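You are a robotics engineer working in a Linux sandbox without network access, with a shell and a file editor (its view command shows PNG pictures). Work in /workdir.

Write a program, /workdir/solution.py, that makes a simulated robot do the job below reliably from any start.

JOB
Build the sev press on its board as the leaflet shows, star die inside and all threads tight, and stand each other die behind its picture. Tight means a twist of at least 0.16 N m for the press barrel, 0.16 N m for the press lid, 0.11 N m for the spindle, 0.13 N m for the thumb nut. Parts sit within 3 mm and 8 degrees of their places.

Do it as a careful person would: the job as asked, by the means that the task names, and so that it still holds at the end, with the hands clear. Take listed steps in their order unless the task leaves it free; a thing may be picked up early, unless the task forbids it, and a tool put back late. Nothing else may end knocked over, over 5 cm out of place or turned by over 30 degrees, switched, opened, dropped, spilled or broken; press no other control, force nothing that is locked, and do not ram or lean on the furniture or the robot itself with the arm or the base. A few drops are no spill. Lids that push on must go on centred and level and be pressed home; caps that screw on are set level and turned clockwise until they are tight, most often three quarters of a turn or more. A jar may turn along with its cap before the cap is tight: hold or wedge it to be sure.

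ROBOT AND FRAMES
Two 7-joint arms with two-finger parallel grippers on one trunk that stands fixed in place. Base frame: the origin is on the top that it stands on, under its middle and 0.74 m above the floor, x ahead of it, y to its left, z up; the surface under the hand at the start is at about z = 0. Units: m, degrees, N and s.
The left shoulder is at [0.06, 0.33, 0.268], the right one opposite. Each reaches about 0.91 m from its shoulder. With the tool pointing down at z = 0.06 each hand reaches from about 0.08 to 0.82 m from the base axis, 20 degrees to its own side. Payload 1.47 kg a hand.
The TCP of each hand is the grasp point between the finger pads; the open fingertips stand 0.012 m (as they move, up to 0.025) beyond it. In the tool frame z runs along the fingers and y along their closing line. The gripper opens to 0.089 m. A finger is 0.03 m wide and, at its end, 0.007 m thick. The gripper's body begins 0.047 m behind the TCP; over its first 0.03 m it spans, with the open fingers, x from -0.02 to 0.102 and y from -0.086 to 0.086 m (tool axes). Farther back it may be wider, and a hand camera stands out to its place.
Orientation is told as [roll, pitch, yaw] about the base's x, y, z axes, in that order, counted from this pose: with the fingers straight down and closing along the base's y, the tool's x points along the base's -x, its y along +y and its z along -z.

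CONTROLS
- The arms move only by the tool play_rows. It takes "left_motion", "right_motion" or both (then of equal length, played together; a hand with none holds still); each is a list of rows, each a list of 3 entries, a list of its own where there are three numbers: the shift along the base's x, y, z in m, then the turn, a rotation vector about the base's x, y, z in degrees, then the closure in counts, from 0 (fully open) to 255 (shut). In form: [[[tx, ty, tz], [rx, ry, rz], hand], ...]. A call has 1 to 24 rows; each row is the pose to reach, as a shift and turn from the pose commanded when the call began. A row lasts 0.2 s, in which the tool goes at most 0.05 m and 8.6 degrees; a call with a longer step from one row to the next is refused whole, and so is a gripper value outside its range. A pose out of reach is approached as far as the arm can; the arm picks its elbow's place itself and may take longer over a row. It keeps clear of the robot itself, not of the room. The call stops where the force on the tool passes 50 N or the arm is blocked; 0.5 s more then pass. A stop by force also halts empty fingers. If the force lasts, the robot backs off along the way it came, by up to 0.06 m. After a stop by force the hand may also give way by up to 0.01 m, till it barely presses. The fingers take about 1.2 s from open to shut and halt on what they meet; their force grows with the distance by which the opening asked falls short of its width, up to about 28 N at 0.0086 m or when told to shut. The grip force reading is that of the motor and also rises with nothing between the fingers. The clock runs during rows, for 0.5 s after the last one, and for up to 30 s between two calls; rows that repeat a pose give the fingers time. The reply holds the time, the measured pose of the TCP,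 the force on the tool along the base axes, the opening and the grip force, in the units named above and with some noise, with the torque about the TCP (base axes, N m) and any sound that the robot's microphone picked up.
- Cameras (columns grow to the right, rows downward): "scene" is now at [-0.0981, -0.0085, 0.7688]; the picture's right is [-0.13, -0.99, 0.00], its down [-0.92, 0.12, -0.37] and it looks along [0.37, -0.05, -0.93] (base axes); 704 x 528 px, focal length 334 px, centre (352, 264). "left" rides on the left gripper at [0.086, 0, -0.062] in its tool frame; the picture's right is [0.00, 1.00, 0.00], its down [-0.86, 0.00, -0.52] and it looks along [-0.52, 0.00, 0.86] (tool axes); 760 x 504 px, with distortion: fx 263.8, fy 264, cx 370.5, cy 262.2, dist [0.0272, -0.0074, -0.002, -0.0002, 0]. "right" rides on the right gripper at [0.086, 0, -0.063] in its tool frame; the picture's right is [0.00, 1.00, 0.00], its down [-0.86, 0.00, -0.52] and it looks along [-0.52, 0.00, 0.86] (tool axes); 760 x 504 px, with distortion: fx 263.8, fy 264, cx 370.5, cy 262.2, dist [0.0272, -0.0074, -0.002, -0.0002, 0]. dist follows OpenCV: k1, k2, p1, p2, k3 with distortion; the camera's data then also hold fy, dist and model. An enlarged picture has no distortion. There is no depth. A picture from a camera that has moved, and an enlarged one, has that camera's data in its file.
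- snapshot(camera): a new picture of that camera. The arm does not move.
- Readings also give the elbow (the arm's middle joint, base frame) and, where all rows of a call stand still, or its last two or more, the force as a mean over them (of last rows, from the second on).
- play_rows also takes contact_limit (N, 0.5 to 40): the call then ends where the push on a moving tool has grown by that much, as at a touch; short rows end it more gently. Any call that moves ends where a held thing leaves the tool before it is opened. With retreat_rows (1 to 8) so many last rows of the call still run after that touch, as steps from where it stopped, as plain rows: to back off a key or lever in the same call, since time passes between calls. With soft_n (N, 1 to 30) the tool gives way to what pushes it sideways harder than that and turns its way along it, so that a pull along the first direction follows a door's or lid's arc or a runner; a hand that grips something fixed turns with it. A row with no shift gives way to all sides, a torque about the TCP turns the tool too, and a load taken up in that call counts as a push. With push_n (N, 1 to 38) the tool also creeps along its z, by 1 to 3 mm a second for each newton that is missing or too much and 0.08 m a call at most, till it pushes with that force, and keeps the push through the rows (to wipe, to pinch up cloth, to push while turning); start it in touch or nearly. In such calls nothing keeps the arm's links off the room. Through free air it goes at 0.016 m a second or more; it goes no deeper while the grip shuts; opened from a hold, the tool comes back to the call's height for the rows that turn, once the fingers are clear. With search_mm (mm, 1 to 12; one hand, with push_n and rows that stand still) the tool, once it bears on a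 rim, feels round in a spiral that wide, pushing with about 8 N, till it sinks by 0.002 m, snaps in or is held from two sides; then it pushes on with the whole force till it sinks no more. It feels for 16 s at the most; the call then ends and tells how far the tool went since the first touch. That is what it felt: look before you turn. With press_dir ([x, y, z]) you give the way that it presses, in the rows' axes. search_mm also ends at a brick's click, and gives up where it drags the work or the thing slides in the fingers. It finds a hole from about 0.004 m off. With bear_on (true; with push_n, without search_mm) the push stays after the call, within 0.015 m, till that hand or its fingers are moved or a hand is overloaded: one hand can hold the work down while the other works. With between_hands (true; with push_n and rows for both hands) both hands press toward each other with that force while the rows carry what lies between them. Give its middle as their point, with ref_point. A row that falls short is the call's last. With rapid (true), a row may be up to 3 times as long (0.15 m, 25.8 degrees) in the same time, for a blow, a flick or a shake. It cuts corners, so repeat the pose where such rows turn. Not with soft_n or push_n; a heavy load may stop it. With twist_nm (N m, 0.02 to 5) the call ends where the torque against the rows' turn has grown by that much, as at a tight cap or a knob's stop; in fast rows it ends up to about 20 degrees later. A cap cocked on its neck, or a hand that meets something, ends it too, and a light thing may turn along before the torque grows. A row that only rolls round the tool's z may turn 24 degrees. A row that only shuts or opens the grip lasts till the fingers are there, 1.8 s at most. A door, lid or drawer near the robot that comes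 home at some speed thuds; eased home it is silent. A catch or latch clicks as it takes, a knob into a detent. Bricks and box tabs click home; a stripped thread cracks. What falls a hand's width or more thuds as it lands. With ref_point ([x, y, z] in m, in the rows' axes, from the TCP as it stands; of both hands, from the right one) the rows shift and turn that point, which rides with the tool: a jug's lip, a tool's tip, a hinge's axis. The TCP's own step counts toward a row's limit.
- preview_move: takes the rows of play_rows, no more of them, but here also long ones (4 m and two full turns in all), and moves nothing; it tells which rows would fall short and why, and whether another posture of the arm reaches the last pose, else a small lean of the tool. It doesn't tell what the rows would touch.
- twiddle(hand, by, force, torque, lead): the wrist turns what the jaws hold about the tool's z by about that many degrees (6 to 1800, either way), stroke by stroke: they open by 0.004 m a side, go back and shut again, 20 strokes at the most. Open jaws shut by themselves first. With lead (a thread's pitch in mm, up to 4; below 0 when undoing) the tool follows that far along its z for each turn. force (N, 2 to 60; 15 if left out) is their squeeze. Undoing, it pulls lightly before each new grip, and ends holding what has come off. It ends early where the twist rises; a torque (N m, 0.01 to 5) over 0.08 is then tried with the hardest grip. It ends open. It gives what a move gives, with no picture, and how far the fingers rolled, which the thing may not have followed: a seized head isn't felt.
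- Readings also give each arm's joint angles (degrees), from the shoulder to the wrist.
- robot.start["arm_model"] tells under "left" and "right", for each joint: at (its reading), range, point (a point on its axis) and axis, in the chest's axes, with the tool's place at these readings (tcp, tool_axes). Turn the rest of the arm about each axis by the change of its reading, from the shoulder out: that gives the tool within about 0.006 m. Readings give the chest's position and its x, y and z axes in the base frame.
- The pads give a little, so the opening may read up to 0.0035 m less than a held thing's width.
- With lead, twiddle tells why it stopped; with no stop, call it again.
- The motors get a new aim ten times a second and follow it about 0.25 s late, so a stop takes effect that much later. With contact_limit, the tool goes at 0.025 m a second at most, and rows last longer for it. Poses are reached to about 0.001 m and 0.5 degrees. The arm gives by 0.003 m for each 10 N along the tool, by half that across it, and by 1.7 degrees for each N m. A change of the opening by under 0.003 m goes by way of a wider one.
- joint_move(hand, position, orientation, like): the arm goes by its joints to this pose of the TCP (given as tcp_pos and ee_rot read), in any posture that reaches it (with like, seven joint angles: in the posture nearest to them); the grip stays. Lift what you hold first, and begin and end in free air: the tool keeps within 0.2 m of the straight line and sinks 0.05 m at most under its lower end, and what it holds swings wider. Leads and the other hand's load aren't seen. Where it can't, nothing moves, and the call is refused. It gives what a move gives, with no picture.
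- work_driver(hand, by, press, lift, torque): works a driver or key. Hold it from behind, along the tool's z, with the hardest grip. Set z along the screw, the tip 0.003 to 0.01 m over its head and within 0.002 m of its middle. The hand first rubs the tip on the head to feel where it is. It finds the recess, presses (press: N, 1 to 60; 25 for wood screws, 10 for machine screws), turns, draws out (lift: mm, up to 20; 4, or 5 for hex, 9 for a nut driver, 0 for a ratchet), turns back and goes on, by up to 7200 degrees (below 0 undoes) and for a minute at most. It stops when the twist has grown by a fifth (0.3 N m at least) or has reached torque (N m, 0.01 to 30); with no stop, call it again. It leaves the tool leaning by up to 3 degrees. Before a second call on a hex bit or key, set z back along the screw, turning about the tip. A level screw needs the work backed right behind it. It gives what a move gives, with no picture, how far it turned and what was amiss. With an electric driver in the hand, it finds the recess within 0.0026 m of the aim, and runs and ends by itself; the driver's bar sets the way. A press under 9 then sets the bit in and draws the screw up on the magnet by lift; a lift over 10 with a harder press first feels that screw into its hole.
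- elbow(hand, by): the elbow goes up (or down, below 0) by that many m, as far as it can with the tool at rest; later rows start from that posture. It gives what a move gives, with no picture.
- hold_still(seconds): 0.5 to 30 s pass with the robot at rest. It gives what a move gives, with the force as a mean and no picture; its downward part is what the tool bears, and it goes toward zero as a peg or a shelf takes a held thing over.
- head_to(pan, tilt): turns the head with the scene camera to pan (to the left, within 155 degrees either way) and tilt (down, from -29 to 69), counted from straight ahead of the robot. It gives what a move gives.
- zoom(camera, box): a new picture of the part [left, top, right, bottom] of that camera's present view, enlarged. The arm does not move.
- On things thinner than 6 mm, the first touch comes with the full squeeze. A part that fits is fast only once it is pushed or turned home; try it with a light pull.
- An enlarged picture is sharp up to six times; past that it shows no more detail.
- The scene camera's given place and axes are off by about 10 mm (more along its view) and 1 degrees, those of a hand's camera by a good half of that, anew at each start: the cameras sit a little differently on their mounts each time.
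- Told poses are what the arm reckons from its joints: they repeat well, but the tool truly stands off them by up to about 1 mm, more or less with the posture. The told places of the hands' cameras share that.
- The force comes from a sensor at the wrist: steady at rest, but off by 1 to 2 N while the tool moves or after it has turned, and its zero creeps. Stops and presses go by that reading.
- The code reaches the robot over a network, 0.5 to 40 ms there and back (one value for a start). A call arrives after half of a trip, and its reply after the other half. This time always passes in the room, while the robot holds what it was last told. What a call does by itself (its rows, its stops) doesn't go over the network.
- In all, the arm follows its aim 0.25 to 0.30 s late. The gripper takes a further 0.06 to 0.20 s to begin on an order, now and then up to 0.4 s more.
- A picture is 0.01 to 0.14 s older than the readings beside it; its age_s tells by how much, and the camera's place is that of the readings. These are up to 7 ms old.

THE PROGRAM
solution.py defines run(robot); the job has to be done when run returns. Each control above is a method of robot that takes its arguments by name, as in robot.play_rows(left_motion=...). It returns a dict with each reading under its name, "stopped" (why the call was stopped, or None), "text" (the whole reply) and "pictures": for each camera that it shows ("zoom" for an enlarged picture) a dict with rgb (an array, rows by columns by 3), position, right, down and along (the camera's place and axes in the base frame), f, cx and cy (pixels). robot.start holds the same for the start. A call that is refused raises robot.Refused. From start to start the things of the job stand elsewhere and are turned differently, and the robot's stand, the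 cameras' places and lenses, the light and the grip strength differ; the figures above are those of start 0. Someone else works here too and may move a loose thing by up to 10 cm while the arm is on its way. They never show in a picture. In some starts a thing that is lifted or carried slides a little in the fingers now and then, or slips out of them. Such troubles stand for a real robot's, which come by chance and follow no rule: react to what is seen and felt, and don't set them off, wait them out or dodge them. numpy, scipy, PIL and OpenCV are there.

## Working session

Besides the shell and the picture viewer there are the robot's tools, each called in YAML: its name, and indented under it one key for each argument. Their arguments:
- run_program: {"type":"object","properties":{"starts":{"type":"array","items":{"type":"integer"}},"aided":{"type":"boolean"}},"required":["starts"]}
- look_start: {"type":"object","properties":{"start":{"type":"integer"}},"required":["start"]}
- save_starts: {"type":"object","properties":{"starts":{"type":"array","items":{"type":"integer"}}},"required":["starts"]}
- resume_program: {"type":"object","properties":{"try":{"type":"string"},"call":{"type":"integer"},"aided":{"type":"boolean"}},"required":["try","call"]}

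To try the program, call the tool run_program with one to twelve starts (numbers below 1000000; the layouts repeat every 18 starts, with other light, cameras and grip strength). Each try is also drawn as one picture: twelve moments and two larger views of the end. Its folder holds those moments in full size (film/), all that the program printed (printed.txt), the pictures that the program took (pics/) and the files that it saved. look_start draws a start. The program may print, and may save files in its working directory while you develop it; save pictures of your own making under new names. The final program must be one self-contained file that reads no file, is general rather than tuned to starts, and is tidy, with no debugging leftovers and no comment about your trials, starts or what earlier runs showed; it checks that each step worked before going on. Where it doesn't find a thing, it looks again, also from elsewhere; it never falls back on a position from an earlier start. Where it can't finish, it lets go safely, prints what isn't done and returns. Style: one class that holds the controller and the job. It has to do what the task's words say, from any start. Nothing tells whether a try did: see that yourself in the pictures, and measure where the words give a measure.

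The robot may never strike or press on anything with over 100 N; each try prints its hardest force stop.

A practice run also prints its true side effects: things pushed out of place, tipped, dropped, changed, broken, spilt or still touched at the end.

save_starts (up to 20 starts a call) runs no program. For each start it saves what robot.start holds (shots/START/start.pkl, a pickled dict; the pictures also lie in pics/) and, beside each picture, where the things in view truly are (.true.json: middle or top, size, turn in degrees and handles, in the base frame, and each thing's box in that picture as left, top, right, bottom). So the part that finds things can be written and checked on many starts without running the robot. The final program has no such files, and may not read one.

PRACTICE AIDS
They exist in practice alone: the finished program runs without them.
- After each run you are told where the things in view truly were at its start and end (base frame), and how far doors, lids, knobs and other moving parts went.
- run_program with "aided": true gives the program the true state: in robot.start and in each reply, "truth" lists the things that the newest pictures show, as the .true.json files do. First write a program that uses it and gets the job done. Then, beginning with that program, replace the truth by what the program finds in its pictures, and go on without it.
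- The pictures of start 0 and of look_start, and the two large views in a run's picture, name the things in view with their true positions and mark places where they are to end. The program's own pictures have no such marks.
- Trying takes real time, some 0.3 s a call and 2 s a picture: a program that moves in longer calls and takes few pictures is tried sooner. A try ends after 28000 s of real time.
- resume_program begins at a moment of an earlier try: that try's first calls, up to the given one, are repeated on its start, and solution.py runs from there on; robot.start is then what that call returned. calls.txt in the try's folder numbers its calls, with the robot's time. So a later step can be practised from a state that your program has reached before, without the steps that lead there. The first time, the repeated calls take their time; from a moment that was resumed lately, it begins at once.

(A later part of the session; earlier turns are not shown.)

```bash
cd /workdir; cat src/a_geometry.py src/b_models.py
```

```text
"""Builds the sev press on its board, as its leaflet shows, with two arms.

Every thing of the job has a small model (edges, solids, colours). The models are found in the
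pictures by colour and then fitted to the edges. The cameras are calibrated on the board. Each part
is measured where it stands, again in the fingers, and once more where it was put.

Poses are 4 x 4 matrices in the base frame, in metres; the models are written in millimetres.
"""
import collections
import itertools

import cv2
import numpy as np
from scipy.optimize import least_squares, linear_sum_assignment
from scipy.spatial.transform import Rotation

MM = 0.001
UP = np.array([0.0, 0.0, 1.0])


# ---------------------------------------------------------------- poses

def pose(place=(0, 0, 0), axes=np.eye(3)):
    result = np.eye(4)
    result[:3, :3], result[:3, 3] = axes, place
    return result


def shift(x=0.0, y=0.0, z=0.0):
    return pose((x, y, z))


def turn(axis, degrees):
    return pose(axes=Rotation.from_euler(axis, degrees, degrees=True).as_matrix())


def inverse(a):
    return pose(-a[:3, :3].T @ a[:3, 3], a[:3, :3].T)


def carry(a, points):
    return points @ a[:3, :3].T + a[:3, 3]


def nudged(a, step):
    """The pose shifted by step[:3] and turned about its own origin by step[3:] (radians)."""
    return pose(a[:3, 3] + step[:3], Rotation.from_rotvec(step[3:]).as_matrix() @ a[:3, :3])


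def step_between(a, b):
    """The step that nudges pose a to pose b."""
    return np.r_[b[:3, 3] - a[:3, 3], Rotation.from_matrix(b[:3, :3] @ a[:3, :3].T).as_rotvec()]


def wrap(degrees, period=360):
    return (degrees + period / 2) % period - period / 2


def yaw_of(a):
    return np.degrees(np.arctan2(a[1, 0], a[0, 0]))


def angle_between(a, b):
    return np.degrees(np.arccos(np.clip(a @ b, -1, 1)))


def pointing_down(place, yaw):
    """The tool's pose with its fingers straight down."""
    return pose(place) @ turn("z", yaw) @ turn("y", 180)


def tool_yaw(a):
    return wrap(yaw_of(a) + 180)


# ---------------------------------------------------------------- models
# An edge is an array of samples (point, tangent). A solid is (pose, half sizes, bore), a box where
# the bore is None and else a cylinder or tube about its z.

def circle(radius, z, x=0.0, y=0.0, count=40):
    a = (np.arange(count) + 0.5) * 2 * np.pi / count
    return np.c_[(x + radius * np.cos(a)) * MM, (y + radius * np.sin(a)) * MM, np.full(count, z * MM),
                 -np.sin(a), np.cos(a), np.zeros(count)]


def line(a, b, count):
    a, b = np.array(a, float) * MM, np.array(b, float) * MM
    along = (np.arange(count)[:, None] + 1.0) / (count + 1)
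    return np.c_[a + along * (b - a), np.tile((b - a) / np.linalg.norm(b - a), (count, 1))]


def polygon(corners, z, spacing):
    corners = [np.r_[c, z] for c in corners]
    return np.vstack([line(a, b, max(1, round(np.linalg.norm(b - a) / spacing)))
                      for a, b in zip(corners, corners[1:] + corners[:1])])


def rectangle(length, width, z, spacing, x=0.0, y=0.0):
    signs = ((-1, -1), (1, -1), (1, 1), (-1, 1))
    return polygon([(x + i * length / 2, y + j * width / 2) for i, j in signs], z, spacing)


def around(radius, count, first=0.0):
    return [(radius * np.cos(a), radius * np.sin(a)) for a in np.radians(first + np.arange(count) * 360 / count)]


def hexagon(across, z, x=0.0):
    return polygon([(x + i, j) for i, j in around(across / np.sqrt(3), 6)], z, 5)


def moved(a, edges):
    return np.c_[carry(a, edges[:, :3]), edges[:, 3:] @ a[:3, :3].T]


def box(x, y, z):
    """A box between these bounds."""
    bounds = np.array([x, y, z], float) * MM
    return pose(bounds.mean(1)), np.abs(bounds[:, 1] - bounds[:, 0]) / 2, None


def tube(radius, z, bore=0.0, x=0.0, y=0.0):
    return (shift(x * MM, y * MM, (z[0] + z[1]) / 2 * MM),
            np.array([radius, radius, (z[1] - z[0]) / 2]) * MM, bore * MM)


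def model(edges, solids, paint=(), limbs=(), period=0):
    """paint: (colour, samples) to find it by; limbs: (radius, from z, to z) of its round walls;
    period: the turn about z after which it looks the same, 0 if it is round."""
    skin = np.vstack([skin_of(solid) for solid in solids])
    middle = (skin.min(0) + skin.max(0)) / 2
    return dict(edges=np.vstack(edges), solids=solids, limbs=limbs, period=period, skin=skin, middle=middle,
                paint=[(colour, np.vstack(samples)[:, :3]) for colour, samples in paint],
                radius=np.linalg.norm(skin - middle, axis=1).max())


def skin_of(solid, spacing=0.012):
    """Points spread over a solid's outside."""
    at, half, bore = solid
    grid = [np.linspace(-h, h, 2 + int(2 * h / spacing)) for h in half]
    if bore is None:
        points = np.array(list(itertools.product(*grid)))
        points = points[(np.abs(points) > half - 1e-9).any(1)]
    else:
        points = np.array([(x, y, z) for x, y in around(half[0], 12) for z in grid[2]])
    return carry(at, points)


def distance(solids, points):
    """How far points are outside the nearest of these solids; below 0 within one."""
    nearest = np.full(points.shape[:-1], np.inf)
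    for at, half, bore in solids:
        local = (points - at[:3, 3]) @ at[:3, :3]
        if bore is None:
            out = np.abs(local) - half
        else:
            r = np.hypot(local[..., 0], local[..., 1])
            out = np.stack([np.maximum(r - half[0], bore - r if bore else -1), np.abs(local[..., 2]) - half[2]], -1)
        nearest = np.minimum(nearest, np.linalg.norm(np.maximum(out, 0), axis=-1) + np.minimum(out.max(-1), 0))
    return nearest


def placed(at, solids):
    return [(at @ a, half, bore) for a, half, bore in solids]


def holes(radius, middles, z, count):
    return np.vstack([circle(radius, z, x, y, count) for x, y in middles])


def die_pattern(name, z):
    """The outlines of a die's holes on its face at z; y is up when it stands."""
    if name == "three hole die":
        return holes(4.5, around(11, 3, 90), z, 16)
    if name == "coarse die":
        return holes(3, [(0, 0)] + around(13, 6), z, 10)
    if name == "fine die":
        return holes(1.1, [(0, 0)] + around(6, 6) + around(11.5, 12) + around(17, 18), z, 4)
    if name == "ribbon die":
        return np.vstack([rectangle(30, 2.4, z, 2.5, y=y) for y in (-7, 7)])
    return polygon([c for pair in zip(around(9, 6), around(4, 6, 30)) for c in pair], z, 2.5)


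def die_model(pattern=()):
    return model([circle(25.4, -1.5, count=56), circle(25.4, 1.5, count=56), *pattern], [tube(25.4, (-1.5, 1.5))],
                 paint=[("warm", [circle(20, 0, count=12)]), ("table", [circle(33, 0, count=12)])],
                 period=60 if pattern else 0)


def leaflet_model():
    lean = shift(y=-0.0965) @ turn("x", 63)
    margins = [line((-200, 4, 0), (200, 4, 0), 14)] + [line((x, 0, 0), (x, 280, 0), 6) for x in (-204, 204)]
    beside = [line((-200, -112, 0), (200, -112, 0), 14)] + [line((x, -100, 0), (x, -70, 40), 4) for x in (-226, 226)]
    behind = [box((-210, 210), (-90 + z / 2, 96), (0, z)) for z in range(30, 266, 45)]
    return model([moved(lean, rectangle(420, 297, 0, 12, y=148.5))],
                 placed(lean, [box((-210, 210), (0, 297), (-4, 0))]) + behind,
                 paint=[("grey", [moved(lean, m) for m in margins]), ("table", beside)], period=360)


SPARE_DIES = ("fine die", "coarse die", "ribbon die", "three hole die")
PICTURES = [(x, y) for y in (14.9, -42.1) for x in (25, 92)]
SLOTS = [(x, y + 25.1) for x, y in PICTURES]
POCKET = -65
STANDING = turn("x", 90)

MODELS = {
    "board": model(
        [rectangle(260, 130, 24, 8), hexagon(60.1, 24, POCKET), holes(17.2, PICTURES, 24, 24)]
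        + [rectangle(45.5, 3.9, 24, 5, x, y) for x, y in SLOTS],
        [box((-130, 130), (-65, 65), (0, 16)), box((-130, -100), (-65, 65), (16, 24)), box((-30, 130), (-65, 65), (16, 24)),
         box((-100, -30), (30, 65), (16, 24)), box((-100, -30), (-65, -30), (16, 24))],
        paint=[("warm", [rectangle(236, 106, 24, 35)]), ("bright", [holes(9, PICTURES, 24, 4)]),
               ("table", [rectangle(300, 170, 15, 45)])], period=360),
    "leaflet": leaflet_model(),
    "die holder": model(
        [rectangle(220, 70, 18, 6)], [box((-110, 110), (-35, 35), (0, 18))],
        paint=[("warm", [rectangle(204, 54, 18, 25)]), ("table", [rectangle(254, 104, 12, 30)])], period=180),
    "parts holder": model(
        [rectangle(80, 150, 12, 5), circle(12, 40, y=40, count=16)],
        [box((-40, 40), (-75, 75), (0, 12)), tube(12, (12, 40), y=40), tube(15, (12, 24), y=-40)],
        paint=[("warm", [rectangle(64, 134, 12, 20)]), ("brass", [circle(17, 26, y=-40, count=8)]),
               ("table", [rectangle(110, 180, 8, 25)])], period=360),
    "cross handle": model(
        [rectangle(52.2, 22.2, 11.8, 3), rectangle(8.9, 8.9, 11.8, 1.5)]
        + [line((-26, y, 3.8), (26, y, 3.8), 10) for y in (-11.1, 11.1)]
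        + [rectangle(35, 21, z, 6, x) for x in (-44, 44) for z in (0.6, 15.4)],
        [box((-26, 26), (-11, 11), (4, 11.7)), box((-61.5, -26.5), (-10.5, 10.5), (0.6, 15.4)),
         box((26.5, 61.5), (-10.5, 10.5), (0.6, 15.4))],
        paint=[("red", [rectangle(24, 8, 12, 12, x) for x in (-44, 44)]), ("brass", [rectangle(40, 14, 11, 14)]),
               ("table", [rectangle(144, 46, 8, 20)])], period=180),
    "press barrel": model(
        [circle(22.8, 93.6, count=56), circle(25, 95, count=40), circle(25.8, 1, count=40)],
        [tube(25.7, (1, 93.6), 22.9)], limbs=[(25.9, 14, 82)],
        paint=[("warm", [circle(24, 94, count=12)]), ("warm", [line((0, 0, 0), (0, 0, 70), 6)]),
               ("table", [circle(38, 90, count=16), circle(38, 5, count=16)])]),
    "die ring": model(
        [hexagon(59, 20), hexagon(59, 0), circle(27.5, 20), circle(21, 3)],
        [tube(29.5, (0, 20), 27.3), tube(29.5, (0, 3), 21)],
        paint=[("warm", [circle(28.5, 18, count=12)]), ("table", [circle(6, 8, count=4)]),
               ("table", [circle(46, 10, count=16)])], period=60),
    "press lid": model(
        [circle(30, 15.7, count=56), circle(30, 0), circle(12.2, 27.8, count=20), circle(6.8, 27.8, count=16),
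         circle(5.3, 26, count=20)],
        [tube(30, (0, 15.7)), tube(12.2, (15.7, 26), 5.3), tube(12.2, (26, 27.8), 6.8)], limbs=[(30, 2, 14)],
        paint=[("warm", [circle(24, 14, count=12), circle(14, 16, count=8)]), ("brass", [circle(20, 16, count=8)]),
               ("table", [circle(42, 9, count=16)])]),
    "piston": model(
        [circle(22.1, 7.8, count=56), circle(22.1, 0, count=24), circle(6, 73, count=16), circle(7, 71.9, count=16)],
        [tube(22.1, (0, 7.8)), tube(7, (7.8, 71.9))], limbs=[(7, 12, 68)],
        paint=[("grey", [circle(15, 8, count=12)]), ("table", [circle(32, 5, count=16)])]),
    "thumb nut": model(
        [circle(12.5, 15.6), circle(8, 19.6, count=24), circle(12.5, 0)],
        [tube(12.5, (0, 15.6)), tube(8, (15.6, 19.6))], limbs=[(12.5, 2, 14)],
        paint=[("brass", [circle(5, 18, count=6)]), ("table", [circle(26, 10, count=16)])]),
    "spindle": model(
        [circle(10.6, 82), circle(10.6, 70), circle(2.2, 100, count=12), circle(2.6, 0, count=16), circle(4.8, 22, count=12)],
        [tube(2.6, (0, 1.4)), tube(3.9, (1.4, 22)), tube(4.8, (22, 70)), tube(10.6, (70, 82)), box((-4, 4), (-4, 4), (82, 88)),
         tube(2.9, (88, 99))], limbs=[(10.7, 71, 81), (4.85, 24, 68), (3.9, 3, 20), (2.9, 90, 99)],
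        paint=[("grey", [circle(6, 80, count=6)]), ("table", [circle(20, 78, count=12)])]),
    "star die": die_model([die_pattern("star die", 1.5)]),
    **{name: die_model() for name in SPARE_DIES},
}
SQUARE = model([rectangle(8, 8, 82, 1), rectangle(8, 8, 88, 1), rectangle(6.2, 6.2, 89, 1.5)]
               + [line((x, y, 82), (x, y, 88), 6) for x, y in around(5.6, 4, 45)], MODELS["spindle"]["solids"][3:], period=90)


def finger_tip(opening):
    """How far the fingertips stand beyond the TCP: they swing on links 55 mm long."""
    return np.sqrt(0.055 ** 2 - (opening / 2 - 0.009) ** 2) - 0.030


def hand_solids(opening):
    """The gripper and its camera in the tool's frame."""
    tip, y = finger_tip(opening) / MM, opening / 2 / MM
    solids = [box((-20, 20), (-62 - y * 0.54, 62 + y * 0.54), (-77, -42)), box((-42, 42), (-60, 60), (-170, -60))]
    for side in (-1, 1):
        solids += [box((-15, 15), (side * y, side * (y + 7)), (tip - 18, tip)),
                   box((-15, 15), (side * y, side * (y + 13)), (tip - 42, tip - 18)),
                   box((-18, 18), (side * y, side * (y + 22)), (tip - 56, tip - 42)),
                   box((-18, 18), (side * y, side * (y + 38)), (tip - 72, tip - 56))]
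    return solids


CAMERA_SOLID = box((40, 102), (-25, 25), (-110, -47))
```

```bash
cd /workdir; cat src/c_vision.py src/d_arm.py; cat dev/harness.py dev/full.py dev/build.sh dev/why.py dev/st.sh dev/sh.sh dev/pv.sh
```

```text
# ---------------------------------------------------------------- pictures
# A view is a dict: rgb, camera (its pose: right, down, along), f and centre, and what is worked
# out from the picture when it is first needed.

def told_camera(picture):
    axes = np.array([picture["right"], picture["down"], picture["along"]]).T
    return pose(picture["position"], Rotation.from_matrix(axes).as_matrix())


def pixels(view, seen):
    """The pixels of points that are given in the camera's frame."""
    return seen[..., :2] / np.maximum(seen[..., 2:], 1e-3) * view["f"] + view["centre"]


def project(view, points):
    return pixels(view, carry(inverse(view["camera"]), points))


def inside(view, at, margin=3):
    height, width = view["rgb"].shape[:2]
    return (at[..., 0] > margin) & (at[..., 0] < width - margin) & (at[..., 1] > margin) & (at[..., 1] < height - margin)


def pixel_size(view, point):
    return max(carry(inverse(view["camera"]), point)[2], 0.02) / view["f"]


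def sample(image, at):
    at = np.clip(at, -9, 9999).astype(np.float32)
    return np.concatenate([cv2.remap(image, part[..., 0], part[..., 1], cv2.INTER_LINEAR)
                           for part in np.array_split(at, 1 + len(at) // 30000)])


def smooth(view):
    if "smooth" not in view:
        view["smooth"] = cv2.GaussianBlur(16 * np.sqrt(view["rgb"].astype(np.float32)), (0, 0), 0.9)
    return view["smooth"]


def edge_field(view, blur):
    """Two channels that tell, by doubled angles, how clear an edge is at each pixel and how it runs."""
    if "field" not in view:
        gx, gy = (cv2.Sobel(smooth(view), cv2.CV_32F, *order) / 8 for order in ((1, 0), (0, 1)))
        xx, yy, xy = (gx * gx).sum(2), (gy * gy).sum(2), (gx * gy).sum(2)
        view["field"] = np.dstack([xx - yy, 2 * xy]) / (xx + yy + 9)[..., None]
    return cv2.GaussianBlur(view["field"], (0, 0), blur)


def colours(view):
    """For each colour, how well each pixel matches it, judged against the table's own colour."""
    if "colours" not in view:
        log = np.log(cv2.GaussianBlur(view["rgb"].astype(np.float32), (0, 0), 0.8) + 8)
        tones = np.dstack([log[..., 0] - log[..., 2], log[..., 1] - log[..., 2], log.mean(2)])
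        spots = project(view, np.array([(x, y, 0) for x in np.arange(0, 0.62, 0.01) for y in np.arange(-0.6, 0.6, 0.01)]))
        spots = spots[inside(view, spots)]
        table = sample(tones, spots[None])[0] if len(spots) > 50 else tones[::9, ::9].reshape(-1, 3)
        tones -= np.median(table[table[:, 0] <= np.percentile(table[:, 0], 10) + 0.15], axis=0)
        warmth, yellow, light = np.moveaxis(tones, 2, 0)

        def ramp(value, nought, one):
            return np.clip((value - nought) / (one - nought), 0, 1).astype(np.float32)

        warm, share = ramp(warmth, 0.45, 0.7), yellow / np.maximum(warmth, 0.3)
        view["colours"] = dict(
            table=ramp(np.abs(warmth), 0.28, 0.16), warm=warm, brass=warm * ramp(share, 0.52, 0.6),
            red=ramp(warmth, 0.45, 0.6) * ramp(share, 0.42, 0.33), bright=ramp(light, 0.1, 0.4) * ramp(warmth, 0.25, 0.4),
            grey=ramp(warmth, 0.17, 0.28) * ramp(warmth, 0.75, 0.55) * ramp(light, -0.3, 0))
    return view["colours"]


def outline(shape, at, eye):
    """A model's edges at this pose, with the lines where its round walls turn away from the eye."""
    edges = [shape["edges"]]
    x, y, _ = carry(inverse(at), eye) / MM
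    for radius, low, high in shape["limbs"]:
        if np.hypot(x, y) > 1.2 * radius:
            for side in (-1, 1):
                a = np.arctan2(y, x) + side * np.arccos(radius / np.hypot(x, y))
                foot = radius * np.cos(a), radius * np.sin(a)
                edges.append(line((*foot, low), (*foot, high), 3 + round((high - low) / 6)))
    return moved(at, np.vstack(edges))


def in_sight(view, points, own, others):
    """Which points are in the picture and hidden neither by their own solids nor by others."""
    rays = view["camera"][:3, 3] - points
    lengths = np.linalg.norm(rays, axis=1)
    steps = np.geomspace(0.001, min(0.35, max(lengths.min() - 0.03, 0.01)), 48)
    along = points[:, None] + (rays / lengths[:, None])[:, None] * steps[:, None]
    middle = along.mean(0)
    spread = np.linalg.norm(along - middle, axis=2).max(0)
    others = [solid for solid in others if (distance([solid], middle) < spread + 0.003).any()]
    return (inside(view, project(view, points)) & (distance(own, along) > -0.3 * MM).all(1)
            & (distance(others, along) > np.minimum(0.05 * steps, 1.5 * MM) - 0.5 * MM).all(1))


def visible_edges(view, shape, at, others):
    """The edge samples that the view shows, in the model's own frame."""
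    edges = outline(shape, at, view["camera"][:3, 3])
    return moved(inverse(at), edges[in_sight(view, edges[:, :3], placed(at, shape["solids"]), others)])


def normals(view, edges):
    along = project(view, edges[:, :3] + 1e-4 * edges[:, 3:]) - project(view, edges[:, :3])
    along /= np.linalg.norm(along, axis=1)[:, None] + 1e-12
    return np.c_[along[:, 1], -along[:, 0]]


def edge_score(view, edges, offsets, field):
    """How well these edges lie on the picture's edges, for each of the offsets."""
    x, y = normals(view, edges).T
    seen = carry(inverse(view["camera"]), edges[:, :3]) + (offsets @ view["camera"][:3, :3])[:, None]
    found = sample(field, pixels(view, seen))
    return (found[..., 0] * (x * x - y * y) + found[..., 1] * 2 * x * y).mean(1)


def paint_score(view, shape, at, offsets):
    """How well a model's colours match the picture, for each of the offsets."""
    score = np.ones(len(offsets))
    for colour, points in shape["paint"]:
        seen = carry(inverse(view["camera"]) @ at, points) + (offsets @ view["camera"][:3, :3])[:, None]
        score *= sample(colours(view)[colour], pixels(view, seen)).mean(1)
    return score


def square_grid(reach, step):
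    ticks = np.arange(-int(reach / step), int(reach / step) + 1) * step
    return np.array([(x, y, 0) for x in ticks for y in ticks])


def search_edges(view, edges, at, reach, swing, plane=np.eye(3)):
    """The pose, within reach along the plane and within swing degrees about its normal, that fits best."""
    size = pixel_size(view, carry(at, edges[:, :3].mean(0)))
    arm = np.linalg.norm(np.cross(edges[:, :3] @ at[:3, :3].T, plane[:, 2]), axis=1).max()
    edges = edges[::1 + len(edges) // 160]
    while True:
        step = max(reach / 12, 1.5 * size)
        angle = np.degrees(1.5 * step / arm)
        offsets, field, trials = square_grid(reach, step) @ plane.T, edge_field(view, step / size / 2), []
        for k in range(-int(swing / angle), int(swing / angle) + 1):
            turned = nudged(at, np.r_[0, 0, 0, plane[:, 2] * np.radians(k * angle)])
            scores = edge_score(view, moved(turned, edges), offsets, field)
            trials.append((scores.max(), pose(offsets[scores.argmax()]) @ turned))
        at = max(trials, key=lambda trial: trial[0])[1]
        if step <= 3 * size:
            return at
        reach, swing = 2.5 * step, min(swing, 1.5 * angle)


def match_edges(view, edges, reach):
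    """For each sample the gap in pixels to the picture's edge (nan if none), and how it changes
    as the sample shifts."""
    at, across = project(view, edges[:, :3]), normals(view, edges)
    along = np.c_[-across[:, 1], across[:, 0]]
    steps = np.arange(-reach - 1.5, reach + 1.6, 0.5)
    profile = sum(sample(smooth(view), (at + k * along)[:, None] + across[:, None] * steps[:, None]) for k in (-1.5, 0, 1.5))
    slope = np.linalg.norm(profile[:, 2:] - profile[:, :-2], axis=2) / 3
    before, peak, after, steps = slope[:, :-2], slope[:, 1:-1], slope[:, 2:], steps[2:-2]
    merit = np.sqrt(peak) * np.exp(-0.5 * (steps / reach) ** 2) * ((peak >= before) & (peak >= after) & (peak > 2.5))
    best = np.arange(len(at)), merit.argmax(1)
    gap = steps[best[1]] + 0.25 * (before - after)[best] / np.minimum((before - 2 * peak + after)[best], -1e-6)
    seen = carry(inverse(view["camera"]), edges[:, :3])
    change = np.c_[across, -(across * seen[:, :2]).sum(1) / seen[:, 2]] * view["f"] / seen[:, 2:]
    return np.where(merit[best] > 0, gap, np.nan), change @ view["camera"][:3, :3].T


def edge_equations(view, edges, about, reach):
    """Weighted normal equations for the step about a point that brings the edges onto the picture's."""
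    gap, change = match_edges(view, edges, reach)
    found, gap = ~np.isnan(gap), np.nan_to_num(gap)
    rows = np.c_[change, np.cross(edges[:, :3] - about, change)]
    weights = found / (1 + (gap / (0.3 * reach)) ** 2) ** 2 * min(1, 60 / len(edges)) / (0.25 * reach) ** 2
    return rows.T * weights @ rows, rows.T * weights @ gap


def tolerance(view, point):
    """How many pixels an edge may be off its model and still count."""
    return max(1.2, 0.3 * MM / pixel_size(view, point))


def agreement(view, edges):
    """The share of these edges that the picture bears out."""
    if not len(edges):
        return 0.0
    near = tolerance(view, edges[:, :3].mean(0))
    return np.mean(np.abs(np.nan_to_num(match_edges(view, edges, 1.6 * near)[0], nan=99)) < near)


def fit_edges(view, edges, at, prior, slack):
    """Refines a pose; slack tells how far it may stray from the prior (a 6 x 6 covariance).
    Gives the pose and its agreement with the picture."""
    near = tolerance(view, carry(at, edges[:, :3].mean(0)))
    stiffness = np.linalg.inv(slack)
    for reach in np.array([4, 4, 3, 3, 2, 2, 1.6, 1.6]) * near:
        matrix, vector = edge_equations(view, moved(at, edges), at[:3, 3], reach)
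        at = nudged(at, np.linalg.solve(matrix + stiffness, vector + stiffness @ step_between(at, prior)))
    return at, agreement(view, moved(at, edges))


def slack_of(millimetres, degrees, axes=np.eye(3)):
    """A covariance from the likely errors along and about these axes."""
    both = np.kron(np.eye(2), axes)
    return both @ np.diag(np.r_[np.array(millimetres) * MM, np.radians(degrees)] ** 2) @ both.T


def candidates(view, shape, rests, spots, count):
    """The poses on these spots where a model's colours match best, for each way it may rest."""
    spots = spots[inside(view, project(view, spots + shape["middle"][2] * UP))]
    found = []
    for rest, period in rests if len(spots) else ():
        angle = max(np.degrees(0.008 / shape["radius"]), 3)
        for yaw in np.arange(0, period, angle) if period else [0]:
            at = turn("z", yaw) @ rest
            scores = paint_score(view, shape, at, spots)
            found += [(scores[i], pose(spots[i]) @ at) for i in np.argsort(-scores)[:60] if scores[i] > 0.12]
    best = []
    for score, at in sorted(found, key=lambda item: -item[0]):
        if len(best) < count and all(np.linalg.norm(at[:3, 3] - other[:3, 3]) > 0.4 * shape["radius"] for other in best):
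            best.append(at)
    return best


def detect(view, shape, rests, spots, others, depth_error):
    """The best match of a model in a view, as (merit, pose), or None."""
    best = None
    for guess in candidates(view, shape, rests, spots, 4):
        edges = visible_edges(view, shape, guess, others)
        if len(edges) < 0.25 * len(shape["edges"]) or distance(others, carry(guess, shape["middle"])) < 0:
            continue
        at = search_edges(view, edges, guess, 0.012, np.degrees(0.016 / shape["radius"]))
        at, share = fit_edges(view, edges, at, at, slack_of((5, 5, depth_error), (0.3, 0.3, 5)))
        eye = view["camera"][:3, 3]
        merit = share * paint_score(view, shape, at, np.zeros((1, 3)))[0] ** 0.5
        at[:3, 3] = eye + (at[:3, 3] - eye) * (eye[2] - guess[2, 3]) / (eye[2] - at[2, 3])
        if best is None or merit > best[0]:
            best = merit, at
    return best


# ---------------------------------------------------------------- the arms

def spin(axis, radians):
    cross = np.array([[0, -axis[2], axis[1]], [axis[2], 0, -axis[0]], [-axis[1], axis[0], 0]])
    return np.eye(3) + np.sin(radians) * cross + (1 - np.cos(radians)) * cross @ cross


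def arm_chain(arm, angles):
    """The tool's pose, and the joints' points and axes, at these joint angles."""
    a, points, axes = arm["chest"], [], []
    for point, axis, angle in zip(arm["point"], arm["axis"], np.radians(angles - arm["at"])):
        points.append(carry(a, point))
        axes.append(a[:3, :3] @ axis)
        turned = spin(axis, angle)
        a = a @ pose(point - turned @ point, turned)
    return a @ arm["tool"], np.array(points), np.array(axes)


def arm_solve(arm, target, angles, wrist=None):
    """Joint angles near the given ones for this tool pose, with joint 5 near wrist if that is
    given; None if there are none. The joints' ranges aren't heeded."""
    angles = np.array(angles, float)
    for _ in range(60):
        tool, points, axes = arm_chain(arm, angles)
        miss = step_between(tool, target) * [1, 1, 1, 0.3, 0.3, 0.3]
        jacobian = np.r_[np.cross(axes, tool[:3, 3] - points).T, 0.3 * axes.T]
        if wrist is not None:
            jacobian = np.r_[jacobian, [[0, 0, 0.002, 0, 0, 0, 0], [0, 0, 0, 0, 0.006, 0, 0]]]
            miss = np.r_[miss, np.radians([-0.002 * angles[2], 0.006 * (wrist - angles[4])])]
        step = np.degrees(np.linalg.solve(jacobian.T @ jacobian + 2e-5 * np.eye(7), jacobian.T @ miss))
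        angles += step * min(1, 20 / (np.abs(step).max() + 1e-9))
        if np.abs(step).max() < 0.1:
            break
    return angles if np.linalg.norm(miss[:6]) < 0.002 else None


def joint_room(arm, angles):
    """How many degrees each joint is from the end of its range."""
    return np.minimum(angles - arm["range"][:, 0], arm["range"][:, 1] - angles)


def segment_points(a, b, count):
    return a + np.linspace(0, 1, count)[:, None] * (b - a)


def between(a, b, length, degrees):
    """Evenly spaced poses from a (left out) to b."""
    step = step_between(a, b)
    count = max(1, int(np.ceil(max(np.linalg.norm(step[:3]) / length, np.degrees(np.linalg.norm(step[3:])) / degrees) - 1e-6)))
    return [nudged(a, step * (i + 1) / count) for i in range(count)]


def along(start, waypoints, length, degrees):
    legs = [(a, b) for a, b in zip([start] + waypoints, waypoints) if not np.allclose(a, b)]
    return [p for a, b in legs for p in between(a, b, length, degrees)] or [start]


def as_rows(start, poses, closure):
    steps = [step_between(start, p) for p in poses]
    return [[s[:3].tolist(), np.degrees(s[3:]).tolist(), closure] for s in steps]


import sys,os,time,pickle,functools,traceback,glob
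import numpy as np,cv2
import job
from job import *
np.set_printoptions(precision=4,suppress=True,linewidth=200)
def ps(a):
    a=np.asarray(a);z=a[:3,2]
    return '(%.1f %.1f %.1f y%.1f t%.1f,%.1f)'%(*(a[:3,3]*1000),yaw_of(a),*np.degrees(np.arcsin(np.clip(z[:2],-1,1))))
def fmt(x):
    if isinstance(x,np.ndarray): return ps(x) if x.shape==(4,4) else (str(x) if x.size<8 else '..')
    if isinstance(x,dict): return 'v%s'%x.get('id') if 'rgb' in x else '{..}'
    if isinstance(x,(list,tuple)): return '['+' '.join(fmt(y) for y in x[:4])+(' +%d'%(len(x)-4) if len(x)>4 else '')+']'
    if isinstance(x,(float,np.floating)): return '%.4g'%x
    return str(x)
def rundir(r): return glob.glob('/workdir/runs/%03d_*'%r)[0] if isinstance(r,int) else '/workdir/runs/%03d_start%d'%tuple(r)
class Proxy:
    def __init__(s,r,n=0): s._r=r;s.n=n;s.h='left';s.start=r.start;s.Refused=r.Refused
    def __getattr__(s,k):
        def f(**kw):
            s.n+=1
            try: r=getattr(s._r,k)(**kw)
            except s.Refused as e: log(f'  #{s.n} {k} REFUSED {e}');raise
            if k in('zoom','snapshot'): return r
            if k=='preview_move':
                if 'every row' not in r['text']: log(f'  #{s.n} preview',r['text'][:130])
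                return r
            h=kw.get('hand') or ('left' if 'left_motion' in kw else 'right' if 'right_motion' in kw else getattr(s,'h','left'));s.h=h
            o={a:b for a,b in kw.items() if not a.endswith('_motion') and a not in('hand','like','position','orientation')}
            m=kw.get(h+'_motion');extra=[l for l in r['text'].split('\n') if not l.startswith(('clock','left_','right_','chest','head pan','left joints allow','right joints allow'))]
            log(f"  #{s.n} t{r['clock']} {k[:5]} {h[0]}{len(m) if m else ''} {o or ''} p{np.round(np.array(r[h+'_tcp_pos'])*1000,1).tolist()} r{r[h+'_ee_rot']} F{r.get(h+'_mean force',r[h+'_contact_force'])} Tz{r[h+'_ft_torque'][2]} w{r[h+'_grip_width']*1000:.1f}/{r[h+'_gripper_force']} q{[round(x) for x in r[h+'_joint angles']]}",*extra)
            return r
        return f
OUT=None;T0=time.time()
def log(*a): print(*a,file=OUT,flush=True)
QUIET={'call','arm_model','tool','angles','opening','solids','play','move','lift','grip','hand_skin','clearance','follow','in_reach','route','homes','occluders','look','park','go_home','rise','look_at','ranked','locate','grips','place','riders','grasps','headroom','seats','over','height','twist','steer','views_of','travel','parking','overhand','swing','sighting','persist','centre_on'}
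STATE=['aim','closure','lens','mount','head','correction','things','held','slot','built','arms']
class Dev(SevPress):
    def __init__(s,robot,resume=None):
        global OUT;OUT=open('out.txt','w');os.makedirs('v',exist_ok=True);s.nv=0;s.depth=0
        if resume is None: SevPress.__init__(s,Proxy(robot))
        else:
            s.__dict__.update(pickle.load(open(rundir(resume[0])+'/cp_%d.pkl'%resume[1],'rb')));s.robot=Proxy(robot,resume[1])
        s.truth={t['name']:t for t in robot.start.get('truth',[])}
    def checkpoint(s,tag=''):
        d={k:v for k,v in s.__dict__.items() if k not in('robot','depth')};d['readings']={k:v for k,v in s.readings.items() if k!='pictures'}
        pickle.dump(d,open('cp_%d.pkl'%s.robot.n,'wb'));log('CHECKPOINT',s.robot.n,tag,'real %.0f'%(time.time()-T0))
    def look(s,*a,**k):
        v=SevPress.look(s,*a,**k);s.nv+=1;v['id']=s.robot.n
        for t in s.readings.get('truth',[]) or []: s.truth[t['name']]=t
        d={k:x for k,x in v.items() if k!='rgb'};d.update(things=dict(s.things),held=dict(s.held),truth=dict(s.truth))
        pickle.dump(d,open('v/%d.pkl'%v['id'],'wb'))
        return v
    def tr(s,*names):
        for n in names:
            t=s.truth.get({'board':'press board'}.get(n,n))
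            at=s.things.get(n)
            for h,(m,w) in s.held.items():
                if m==n: at=s.tool(h)@w
            log('    TRUTH',n,ps(at) if at is not None else None,t and {k:v for k,v in t.items() if k not in('name','size','box','boxes')})
    def report(s):
        for n,at in s.things.items():
            t=s.truth.get({'board':'press board','leaflet':'sev press leaflet'}.get(n,n))
            log('   ',n,ps(at),(t['centre'],t['yaw'],t['tilt'],t['foot_top_z']) if t else '')
def wrapm(name,f):
    @functools.wraps(f)
    def g(s,*a,**k):
        n0=s.robot.n;leaf=name in('measure','search','adjust')
        if not leaf: log(' '*s.depth+'>',name,*[fmt(x) for x in a],*[f'{p}={fmt(x)}' for p,x in k.items()])
        s.depth+=1
        try: r=f(s,*a,**k)
        finally: s.depth-=1
        if leaf: log(' '*s.depth+'=',name,*[fmt(x) for x in a[:3]],'->',fmt(r))
        elif r is not None: log(' '*s.depth+'<',name,fmt(r))
        return r
    return g
for name,f in list(vars(SevPress).items()):
    if callable(f) and not isinstance(f,staticmethod) and not name.startswith('_') and name not in QUIET: setattr(Dev,name,wrapm(name,f))
_detect=job.detect
def detect_logged(view,shape,*a):
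    r=_detect(view,shape,*a)
    if r and OUT and r[0]>0.4: log('      detect',fmt(view),[n for n,m in MODELS.items() if m is shape][0],fmt(r))
    return r
job.detect=detect_logged
def guarded(f):
    def g(robot):
        try: f(robot)
        except Exception: log(traceback.format_exc());print(traceback.format_exc()[-600:])
        log('real %.0f'%(time.time()-T0))
    return g
def loadview(run,i):
    d=rundir(run);v=pickle.load(open(f'{d}/v/{i}.pkl','rb'))
    ids=sorted(int(os.path.basename(p)[:-4]) for p in glob.glob(d+'/v/*.pkl'));pics=sorted(glob.glob(d+'/pics/*_zoom.png'),key=lambda p:int(os.path.basename(p).split('_')[0]))
    v['rgb']=cv2.imread(pics[ids.index(i)-len(ids)])[...,::-1].copy();return v
import sys; sys.path.insert(0,'/workdir/dev')
from harness import *
class Full(Dev):
    def tell_patterns(s,*a):
        r=Dev.tell_patterns(s,*a);log(np.round(s.scores,2).tolist());return r
    def prepare(s):
        Dev.prepare(s);s.report();s.checkpoint('prepared')
    def take(s,name):
        h=Dev.take(s,name);s.look(h,part=(.3,.3,.7,.7));s.tr(name);return h
    def insert(s,hand,seat):
        n=s.held[hand][0];s.tr(n);Dev.insert(s,hand,seat);log('    height',round(s.height(hand,seat),1))
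    def in_slot(s,h):
        r=Dev.in_slot(s,h);return r
    def fit(s,name):
        try: Dev.fit(s,name)
        except LookupError as e:
            log('TROUBLE',name,repr(e));s.checkpoint('trouble');s.call('hold_still',seconds=1)
            for c in (s.robot.h,'scene'): s.look(c)
            s.tr(name);raise
        s.tr(name,'board');s.built.append(name);s.checkpoint(name);s.built.pop()
@guarded
def run(robot):
    s=Full(robot)
    try: s.build()
    except Exception:
        log(traceback.format_exc());s.checkpoint('failed')
        s.call('hold_still',seconds=1.5)
        for c in ('left','right','scene'): s.look(c)
        s.tr(*s.truth)
#!/bin/bash
cat /workdir/src/*.py > /workdir/dev/job.py
import sys;sys.path.insert(0,'/workdir/dev')
from harness import *
from layouts import layout
class R:
    Refused=Exception
    def __init__(s,k): s.start=pickle.load(open(f'/workdir/shots/{k}/start.pkl','rb'))
def mk(k,done=()):
    s=SevPress(R(k));s.things=layout(k);s.slots=dict(zip(SPARE_DIES,SLOTS))
    for n in done:
        s.origin=s.things[n];s.things[n]=s.things[SEATS[n].mate]@s.seats(n)[0][0];s.built.append(n)
    return s
if __name__=='__main__':
    k=int(sys.argv[1]);name=sys.argv[2];leans=eval(sys.argv[3]) if len(sys.argv)>3 else [0]
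    order=list(SPARE_DIES)+list(PRESS)
    s=mk(k,order[:order.index(name)] if name not in SPARE_DIES else ())
    at=s.things[name];print(ps(at))
    for n,a in s.things.items():
        d=np.linalg.norm(a[:2,3]-at[:2,3])
        if d<0.2: print('  ',n,ps(a),round(d*1000))
    for hand in HANDS:
      if np.linalg.norm(from_shoulder(hand,at[:3,3]))>0.3: continue
      for lean in leans:
        for tool in s.grasps(name,lean):
            solids=s.solids(without=[name,'board','die holder','parts holder',*set(PRESS)&set(s.built)])
            room=s.clearance(s.hand_skin(hand,GRIPS[name].coming*MM,bare=True),[tool,shift(z=.03)@tool],solids)
            target=shift(z=max(s.headroom(name,tool)+0.03,0.14-tool[2,3]))@tool
            rs=[s.route(hand,GRIPS[name].coming*MM,*st,target,[tool]) is not None for st in (s.parking(hand),s.overhand(hand,tool,1),s.overhand(hand,tool,-1))]
            print(hand,lean,'off %.0f'%wrap(tool_yaw(tool)-easy_yaw(hand,tool[:3,3])),'room %.1f'%(room*1000),rs)
#!/bin/bash
for d in /workdir/runs/$(printf %03d $1)_*; do echo "== $(basename $d) $(grep 'CHECKPOINT\|^[A-Za-z]*Error\|^real' $d/out.txt | sed 's/CHECKPOINT//; s/ real [0-9]*$//; s/press //; s/ die//' | tr '\n' ';')"; done
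#!/bin/bash
# short log
sed 's/ q\[[^]]*\]//; s/.foot_top_z.://; s/.centre.://; s/.tilt.:/t/; s/.yaw.:/y/; s/play_ //; s/ -> \[/ /; s/measure \(v[0-9]* [a-z ]*\) ([^)]*)/\1/; s/stopped in row/STOP/; s/, /,/g; s/-0\.0\b/0/g; s/\b0\.0\b/0/g' "$@" | grep -v ' travel\|> check_hold\|> steer\|> place\|< steer' | cut -c1-${W:-170}
#!/bin/bash
sed 's/preview //; s/ hand would fall short://; s/(1 is at the shoulder)//; s/the arm would meet //; s/another posture of the arm reaches the last pose/OTHER/; s/no clear posture reaches the last pose from here/NONE/; s/; it does with the tool turned by/ lean/; s/ degrees about the base axes//; s/ degrees/d/'
```

```bash
cd /workdir; dev/st.sh 27; grep -h REFUSED runs/027_*/out.txt | cut -c1-260 | sed 's/#[0-9]*//' | sort | uniq -c | sort -rn | head; cat runs/026_start13/out.txt | cut -c1-260 | head -40
```

```text
== 027_start0  56 prepared; 92 fine;RuntimeError: can't reach the place of the coarse; 114 failed;real 337;
== 027_start10  51 prepared;RuntimeError: the fingers missed the holder; 110 failed;real 340;
== 027_start12  50 prepared; 72 fine; 94 coarse; 116 ribbon; 138 three hole; 168 ring; 199 star; 238 barrel; 269 piston;RuntimeError: can't reach the place of the lid; 324 failed;real 578;
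== 027_start13  48 prepared; 70 fine; 96 coarse; 122 ribbon; 146 three hole;RuntimeError: can't reach the place of the ring; 181 failed;real 405;
== 027_start15  53 prepared; 79 fine; 101 coarse; 127 ribbon; 153 three hole; 181 ring; 212 star; 251 barrel; 279 piston; 315 lid; 371 spindle; 401 cross handle; 462 thumb nut;real 1136;
== 027_start16  48 prepared; 74 fine; 101 coarse; 124 ribbon; 147 three hole; 176 ring; 210 star;RuntimeError: can't reach the place of the barrel; 266 failed;real 502;
== 027_start17  50 prepared; 76 fine; 102 coarse; 128 ribbon; 154 three hole; 185 ring; 216 star; 256 barrel; 287 piston; 352 lid; 399 spindle; 431 cross handle;RuntimeError: can't reach the place of the thumb nut; 461 failed;real 940;
== 027_start3  50 prepared; 88 fine; 113 coarse; 126 trouble; 153 ribbon; 175 three hole; 206 ring;RuntimeError: can't reach the place of the star; 239 failed;real 488;
== 027_start4  51 prepared; 73 fine; 95 coarse; 117 ribbon; 143 three hole; 179 ring; 210 star; 248 barrel; 277 piston; 313 lid; 360 spindle; 390 cross handle;RuntimeError: can't reach the place of the thumb nut; 420 failed;real 881;
== 027_start6  55 prepared; 77 fine; 109 coarse;RuntimeError: can't reach the place of the ribbon; 125 failed;real 357;
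== 027_start7  50 prepared; 72 fine; 98 coarse; 127 ribbon; 153 three hole; 168 trouble; 192 trouble; 208 trouble; 239 ring;RuntimeError: can't reach the place of the star; 270 failed;real 533;
== 027_start9  53 prepared; 75 fine; 101 coarse; 127 ribbon; 153 three hole; 179 ring; 190 trouble; 222 star; 260 barrel; 293 piston; 334 lid; 383 spindle; 415 cross handle; 472 thumb nut;real 1120;
     85    joint_move REFUSED it found no way there; nothing moved
a [74.0, -29.0, -31.0, 118.0, 107.0, -29.0, -82.0] (542.6 180.3 504.1 y46.6 t63.4,-20.2)
  #175 t255.6 joint l  p[542.5, 180.2, 504.1] r[62.5, 52.0, -133.6] F[-0.2, 0.1, -1.4] Tz0.01 w59.3/27.7 q[74, -30, -31, 118, 106, -29, -82]
b [49.0, -30.0, -23.0, 120.0, 80.0, -15.0, -62.0] (572.7 280.9 598.8 y71.7 t75.6,-14.2)
  #176 t256.9 joint l  p[572.6, 281.0, 599.4] r[85.4, 60.5, -108.1] F[0.0, -0.1, -1.5] Tz0.02 w59.3/27.3 q[47, -30, -22, 121, 77, -14, -57]
c [49.0, -30.0, -23.0, 120.0, 80.0, 15.0, -62.0] (544.8 150.2 600.9 y43.2 t45.7,-44.2)
  #177 t258.3 joint l  p[544.8, 150.5, 601.1] r[87.4, 59.5, -136.3] F[0.1, 0.0, -1.1] Tz0.0 w59.3/27.6 q[49, -30, -23, 120, 81, 15, -62]
park [-25.0, -33.0, 0.0, 127.0, 0.0, 86.0, 0.0] (340.0 460.0 350.0 y25.0 t-0.0,0.0)
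  #178 t261.0 joint l  p[339.5, 460.0, 350.0] r[0.2, -0.1, -155.0] F[0.1, 0.1, -1.2] Tz0.01 w59.3/27.2 q[-24, -33, -1, 127, 0, 86, 0]
    TRUTH die ring (154.7 214.1 0.0 y-25.9 t0.0,0.1) {'centre': [0.34, 0.46, 0.33], 'yaw': 25.0, 'tilt': 0, 'foot_top_z': [0.32, 0.341]}
real 9
```

```bash
cd /workdir; cut -c1-230 runs/025_start13/out.txt | head -30; for s in 0 3 4 7 12 13 16 17 6; do echo == $s; grep -B3 -m1 REFUSED runs/027_start$s/out.txt | cut -c1-250 | sed 's/F\[.*q\[/q[/' | tail -3; done
```

```text
n2 k1 [49.0, -30.0, -23.0, 120.0, 80.0, -0.0, -62.0] (567.7 215.3 599.4 y57.7 t61.1,-28.9)
  #175 joint_move REFUSED it found no way there; nothing moved
n3 k1 [74.0, -29.0, -31.0, 118.0, 107.0, -29.0, -82.0] (542.6 180.3 504.1 y46.6 t63.4,-20.2)
  #176 t255.6 joint l  p[542.3, 180.3, 504.1] r[62.2, 51.8, -133.4] F[-0.3, -0.2, -1.7] Tz0.05 w59.3/27.7 q[74, -29, -31, 118, 107, -29, -82]
n3 k2 [24.0, -31.0, -15.0, 122.0, 53.0, 28.0, -41.0] (546.6 235.3 575.0 y22.7 t50.3,-35.6)
  #177 joint_move REFUSED it found no way there; nothing moved
n3 k3 [-25.0, -33.0, 0.0, 127.0, 0.0, 86.0, 0.0] (340.0 460.0 350.0 y25.0 t-0.0,0.0)
  #178 joint_move REFUSED it found no way there; nothing moved
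    TRUTH die ring (154.7 214.1 0.0 y-25.9 t0.0,0.1) {'centre': [0.56, 0.174, 0.499], 'yaw': 47.0, 'tilt': 74, 'foot_top_z': [0.453, 0.544]}
real 122
== 0
  #107 preview right hand would fall short: row 5, 6, 7 (row 5: joint 5, 7 at its end (1 is at the shoulder); short by 0.015 m and 137.0 degrees;
  #109 t175.5 play_ r10  p[305.6, -287.9, 350.7] r[0.2, -0.4, -90.4] q[80, -28, -46, 114, 160, -87, 130]
  #110 joint_move REFUSED it found no way there; nothing moved
== 3
  > bring right
  #227 t356.1 play_ r9  p[219.5, -523.5, 350.3] r[0.1, 0.0, 38.0] q[24, -29, -48, 114, 159, -87, -57]
  #228 joint_move REFUSED it found no way there; nothing moved
== 4
  > bring left
  #408 t782.2 play_ l11  p[310.8, 339.7, 350.5] r[-0.1, 0.2, -179.8] q[75, -31, -48, 114, 157, -88, -147]
  #409 joint_move REFUSED it found no way there; nothing moved
== 7
  > bring right
  #258 t380.8 play_ r9  p[301.0, -397.3, 350.0] r[-0.1, 0.0, -57.3] q[56, -28, -46, 114, 160, -87, 72]
  #259 joint_move REFUSED it found no way there; nothing moved
== 12
  > bring left
  #312 t469.3 play_ l10  p[210.6, 130.1, 351.1] r[0.0, 0.0, 125.3] q[130, -31, -48, 114, 157, -88, -147]
  #313 joint_move REFUSED it found no way there; nothing moved
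== 13
  > bring left
  #175 t268.4 play_ l11  p[214.8, 133.2, 349.8] r[0.1, -0.2, 155.1] q[124, -28, -47, 114, 160, -87, -123]
  #176 joint_move REFUSED it found no way there; nothing moved
== 16
  > bring left
  #254 t331.4 play_ l8  p[203.2, 125.1, 350.2] r[-0.2, -0.3, 140.1] q[128, -28, -47, 113, 160, -87, -134]
  #255 joint_move REFUSED it found no way there; nothing moved
== 17
  > bring left
  #449 t842.8 play_ l10  p[307.5, 353.4, 350.5] r[0.1, 0.0, -169.2] q[71, -31, -48, 114, 158, -88, -140]
  #450 joint_move REFUSED it found no way there; nothing moved
== 6
  > bring right
  #123 t199.3 play_ r7  p[378.2, -216.4, 349.8] r[-0.1, -0.1, -88.4] q[126, -19, -87, 95, 161, -86, 130]
  #124 joint_move REFUSED it found no way there; nothing moved
```

```bash
cd /workdir; grep -n 'joint_move' runs/027_start13/calls.txt | tail -8 | cut -c1-330; cat dev/layouts.py; cat dev/reach.py
```

```text
3:3 4.3 s joint_move
4:4 7.9 s joint_move
22:22 50.5 s joint_move
34:34 67.3 s joint_move
73:73 128.8 s joint_move
99:99 166.1 s joint_move
154:154 241.3 s joint_move
160:160 247.7 s joint_move
import sys,json,glob;sys.path.insert(0,'/workdir/dev')
from harness import *
NM={'press board':'board','sev press leaflet':'leaflet'}
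def layout(k):
    T={}
    for f in glob.glob(f'/workdir/shots/{k}/pics/*.true.json'):
        j=json.load(open(f));j=j if isinstance(j,list) else j.get('things',j.get('truth'))
        for t in j: T[NM.get(t['name'],t['name'])]=t
    th={n:shift(*t['centre'][:2])@turn('z',t['yaw']) for n,t in T.items() if n in FIXTURES+LOOSE}
    if 'die holder' in th:
        for n,y in zip(('coarse die','three hole die','fine die','ribbon die'),(-90,-30,30,90)): th[n]=th['die holder']@shift(0,y*MM,0.0294)@STANDING
        th['die holder']=th['die holder']@turn('z',90)
    if 'parts holder' in th:
        th['star die']=th['parts holder']@shift(0,-.04,.0255);th['spindle']=th['parts holder']@shift(0,.04,.012)
    return th
if __name__=='__main__':
    for k in range(18):
        th=layout(k);out=[]
        for n,at in th.items():
            if n in FIXTURES: continue
            r=[np.hypot(at[0,3]-.06,at[1,3]-y) for y in(.33,-.33)]
            if min(r)<0.215 or at[0,3]<0.16: out.append('%s(%d,%d r%d/%d)'%(n.split()[-1] if 'die' not in n[-3:] else n.split()[0],*(at[:2,3]*1000),*(np.array(r)*1000)))
        p=carry(th['board'],np.array([-.065,0,0]))
        print(k,'pocket(%d,%d)'%tuple(p[:2]*1000),*out,'MISSING' if len(th)<16 else '',[n for n in FIXTURES+LOOSE if n not in th] or '')
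    st=pickle.load(open('/workdir/shots/0/start.pkl','rb'));print(st['arm_model']['left']['range'])
import sys; sys.path.insert(0,'/workdir/dev')
from harness import *
from layouts import layout
GROUPS={1:[0,1,2,4],2:[3,8,9,10],11:[6,12],12:[13,14,16,17]}
class T(Dev):
    def locate(s,*a): return True
    def grips(s,*a): return True
    def travel(s,options,opening=None):
        options=[(h,shift(z=max(0,0.15-t[2,3])+(0.07 if 0 else 0))@t,then) for h,t,then in options]
        return Dev.travel(s,options,opening)
@guarded
def run(robot):
    s=T(robot);me=int(os.getcwd().split('start')[-1])
    for k in GROUPS[me]:
        s.things=layout(k);s.slots=dict(zip(SPARE_DIES,SLOTS));s.built=[]
        s.things['leaflet']=shift(x=min(0,0.62-s.things['leaflet'][0,3]))@s.things['leaflet']
        for n in ['coarse die','three hole die','fine die','ribbon die']+list(PRESS):
            if n not in s.things: s.things[n]=shift(0.45,-0.5,0.02)
            r=min(np.linalg.norm(from_shoulder(h,s.things[n][:3,3])) for h in HANDS)
            s.origin=s.things[n]
            if r<0.19 or s.things[n][0,3]<0.13:
                n0,t0=s.robot.n,s.readings['clock'];res=''
                try:
                    h,w=s.hover(n);res+=f'{h} lean{angle_between(-s.aim[h][:3,2],UP):.0f} q{np.round(s.angles(h)).astype(int).tolist()} calls {s.robot.n-n0}'
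                    s.held[h]=n,w;s.things.pop(n);n0=s.robot.n
                    s.bring(h);res+=f' -> lean{angle_between(-s.aim[h][:3,2],UP):.0f} q{np.round(s.angles(h)).astype(int).tolist()} calls {s.robot.n-n0}'
                    s.held.clear();s.park(h)
                except Exception as e: res+=' FAIL '+str(e);s.held.clear()
                log('RESULT',k,n,'r%.0f'%(r*1000),res,'%.0fs'%(s.readings['clock']-t0))
            s.things[n]=s.things[SEATS[n].mate]@s.seats(n)[0][0];s.built.append(n)
```

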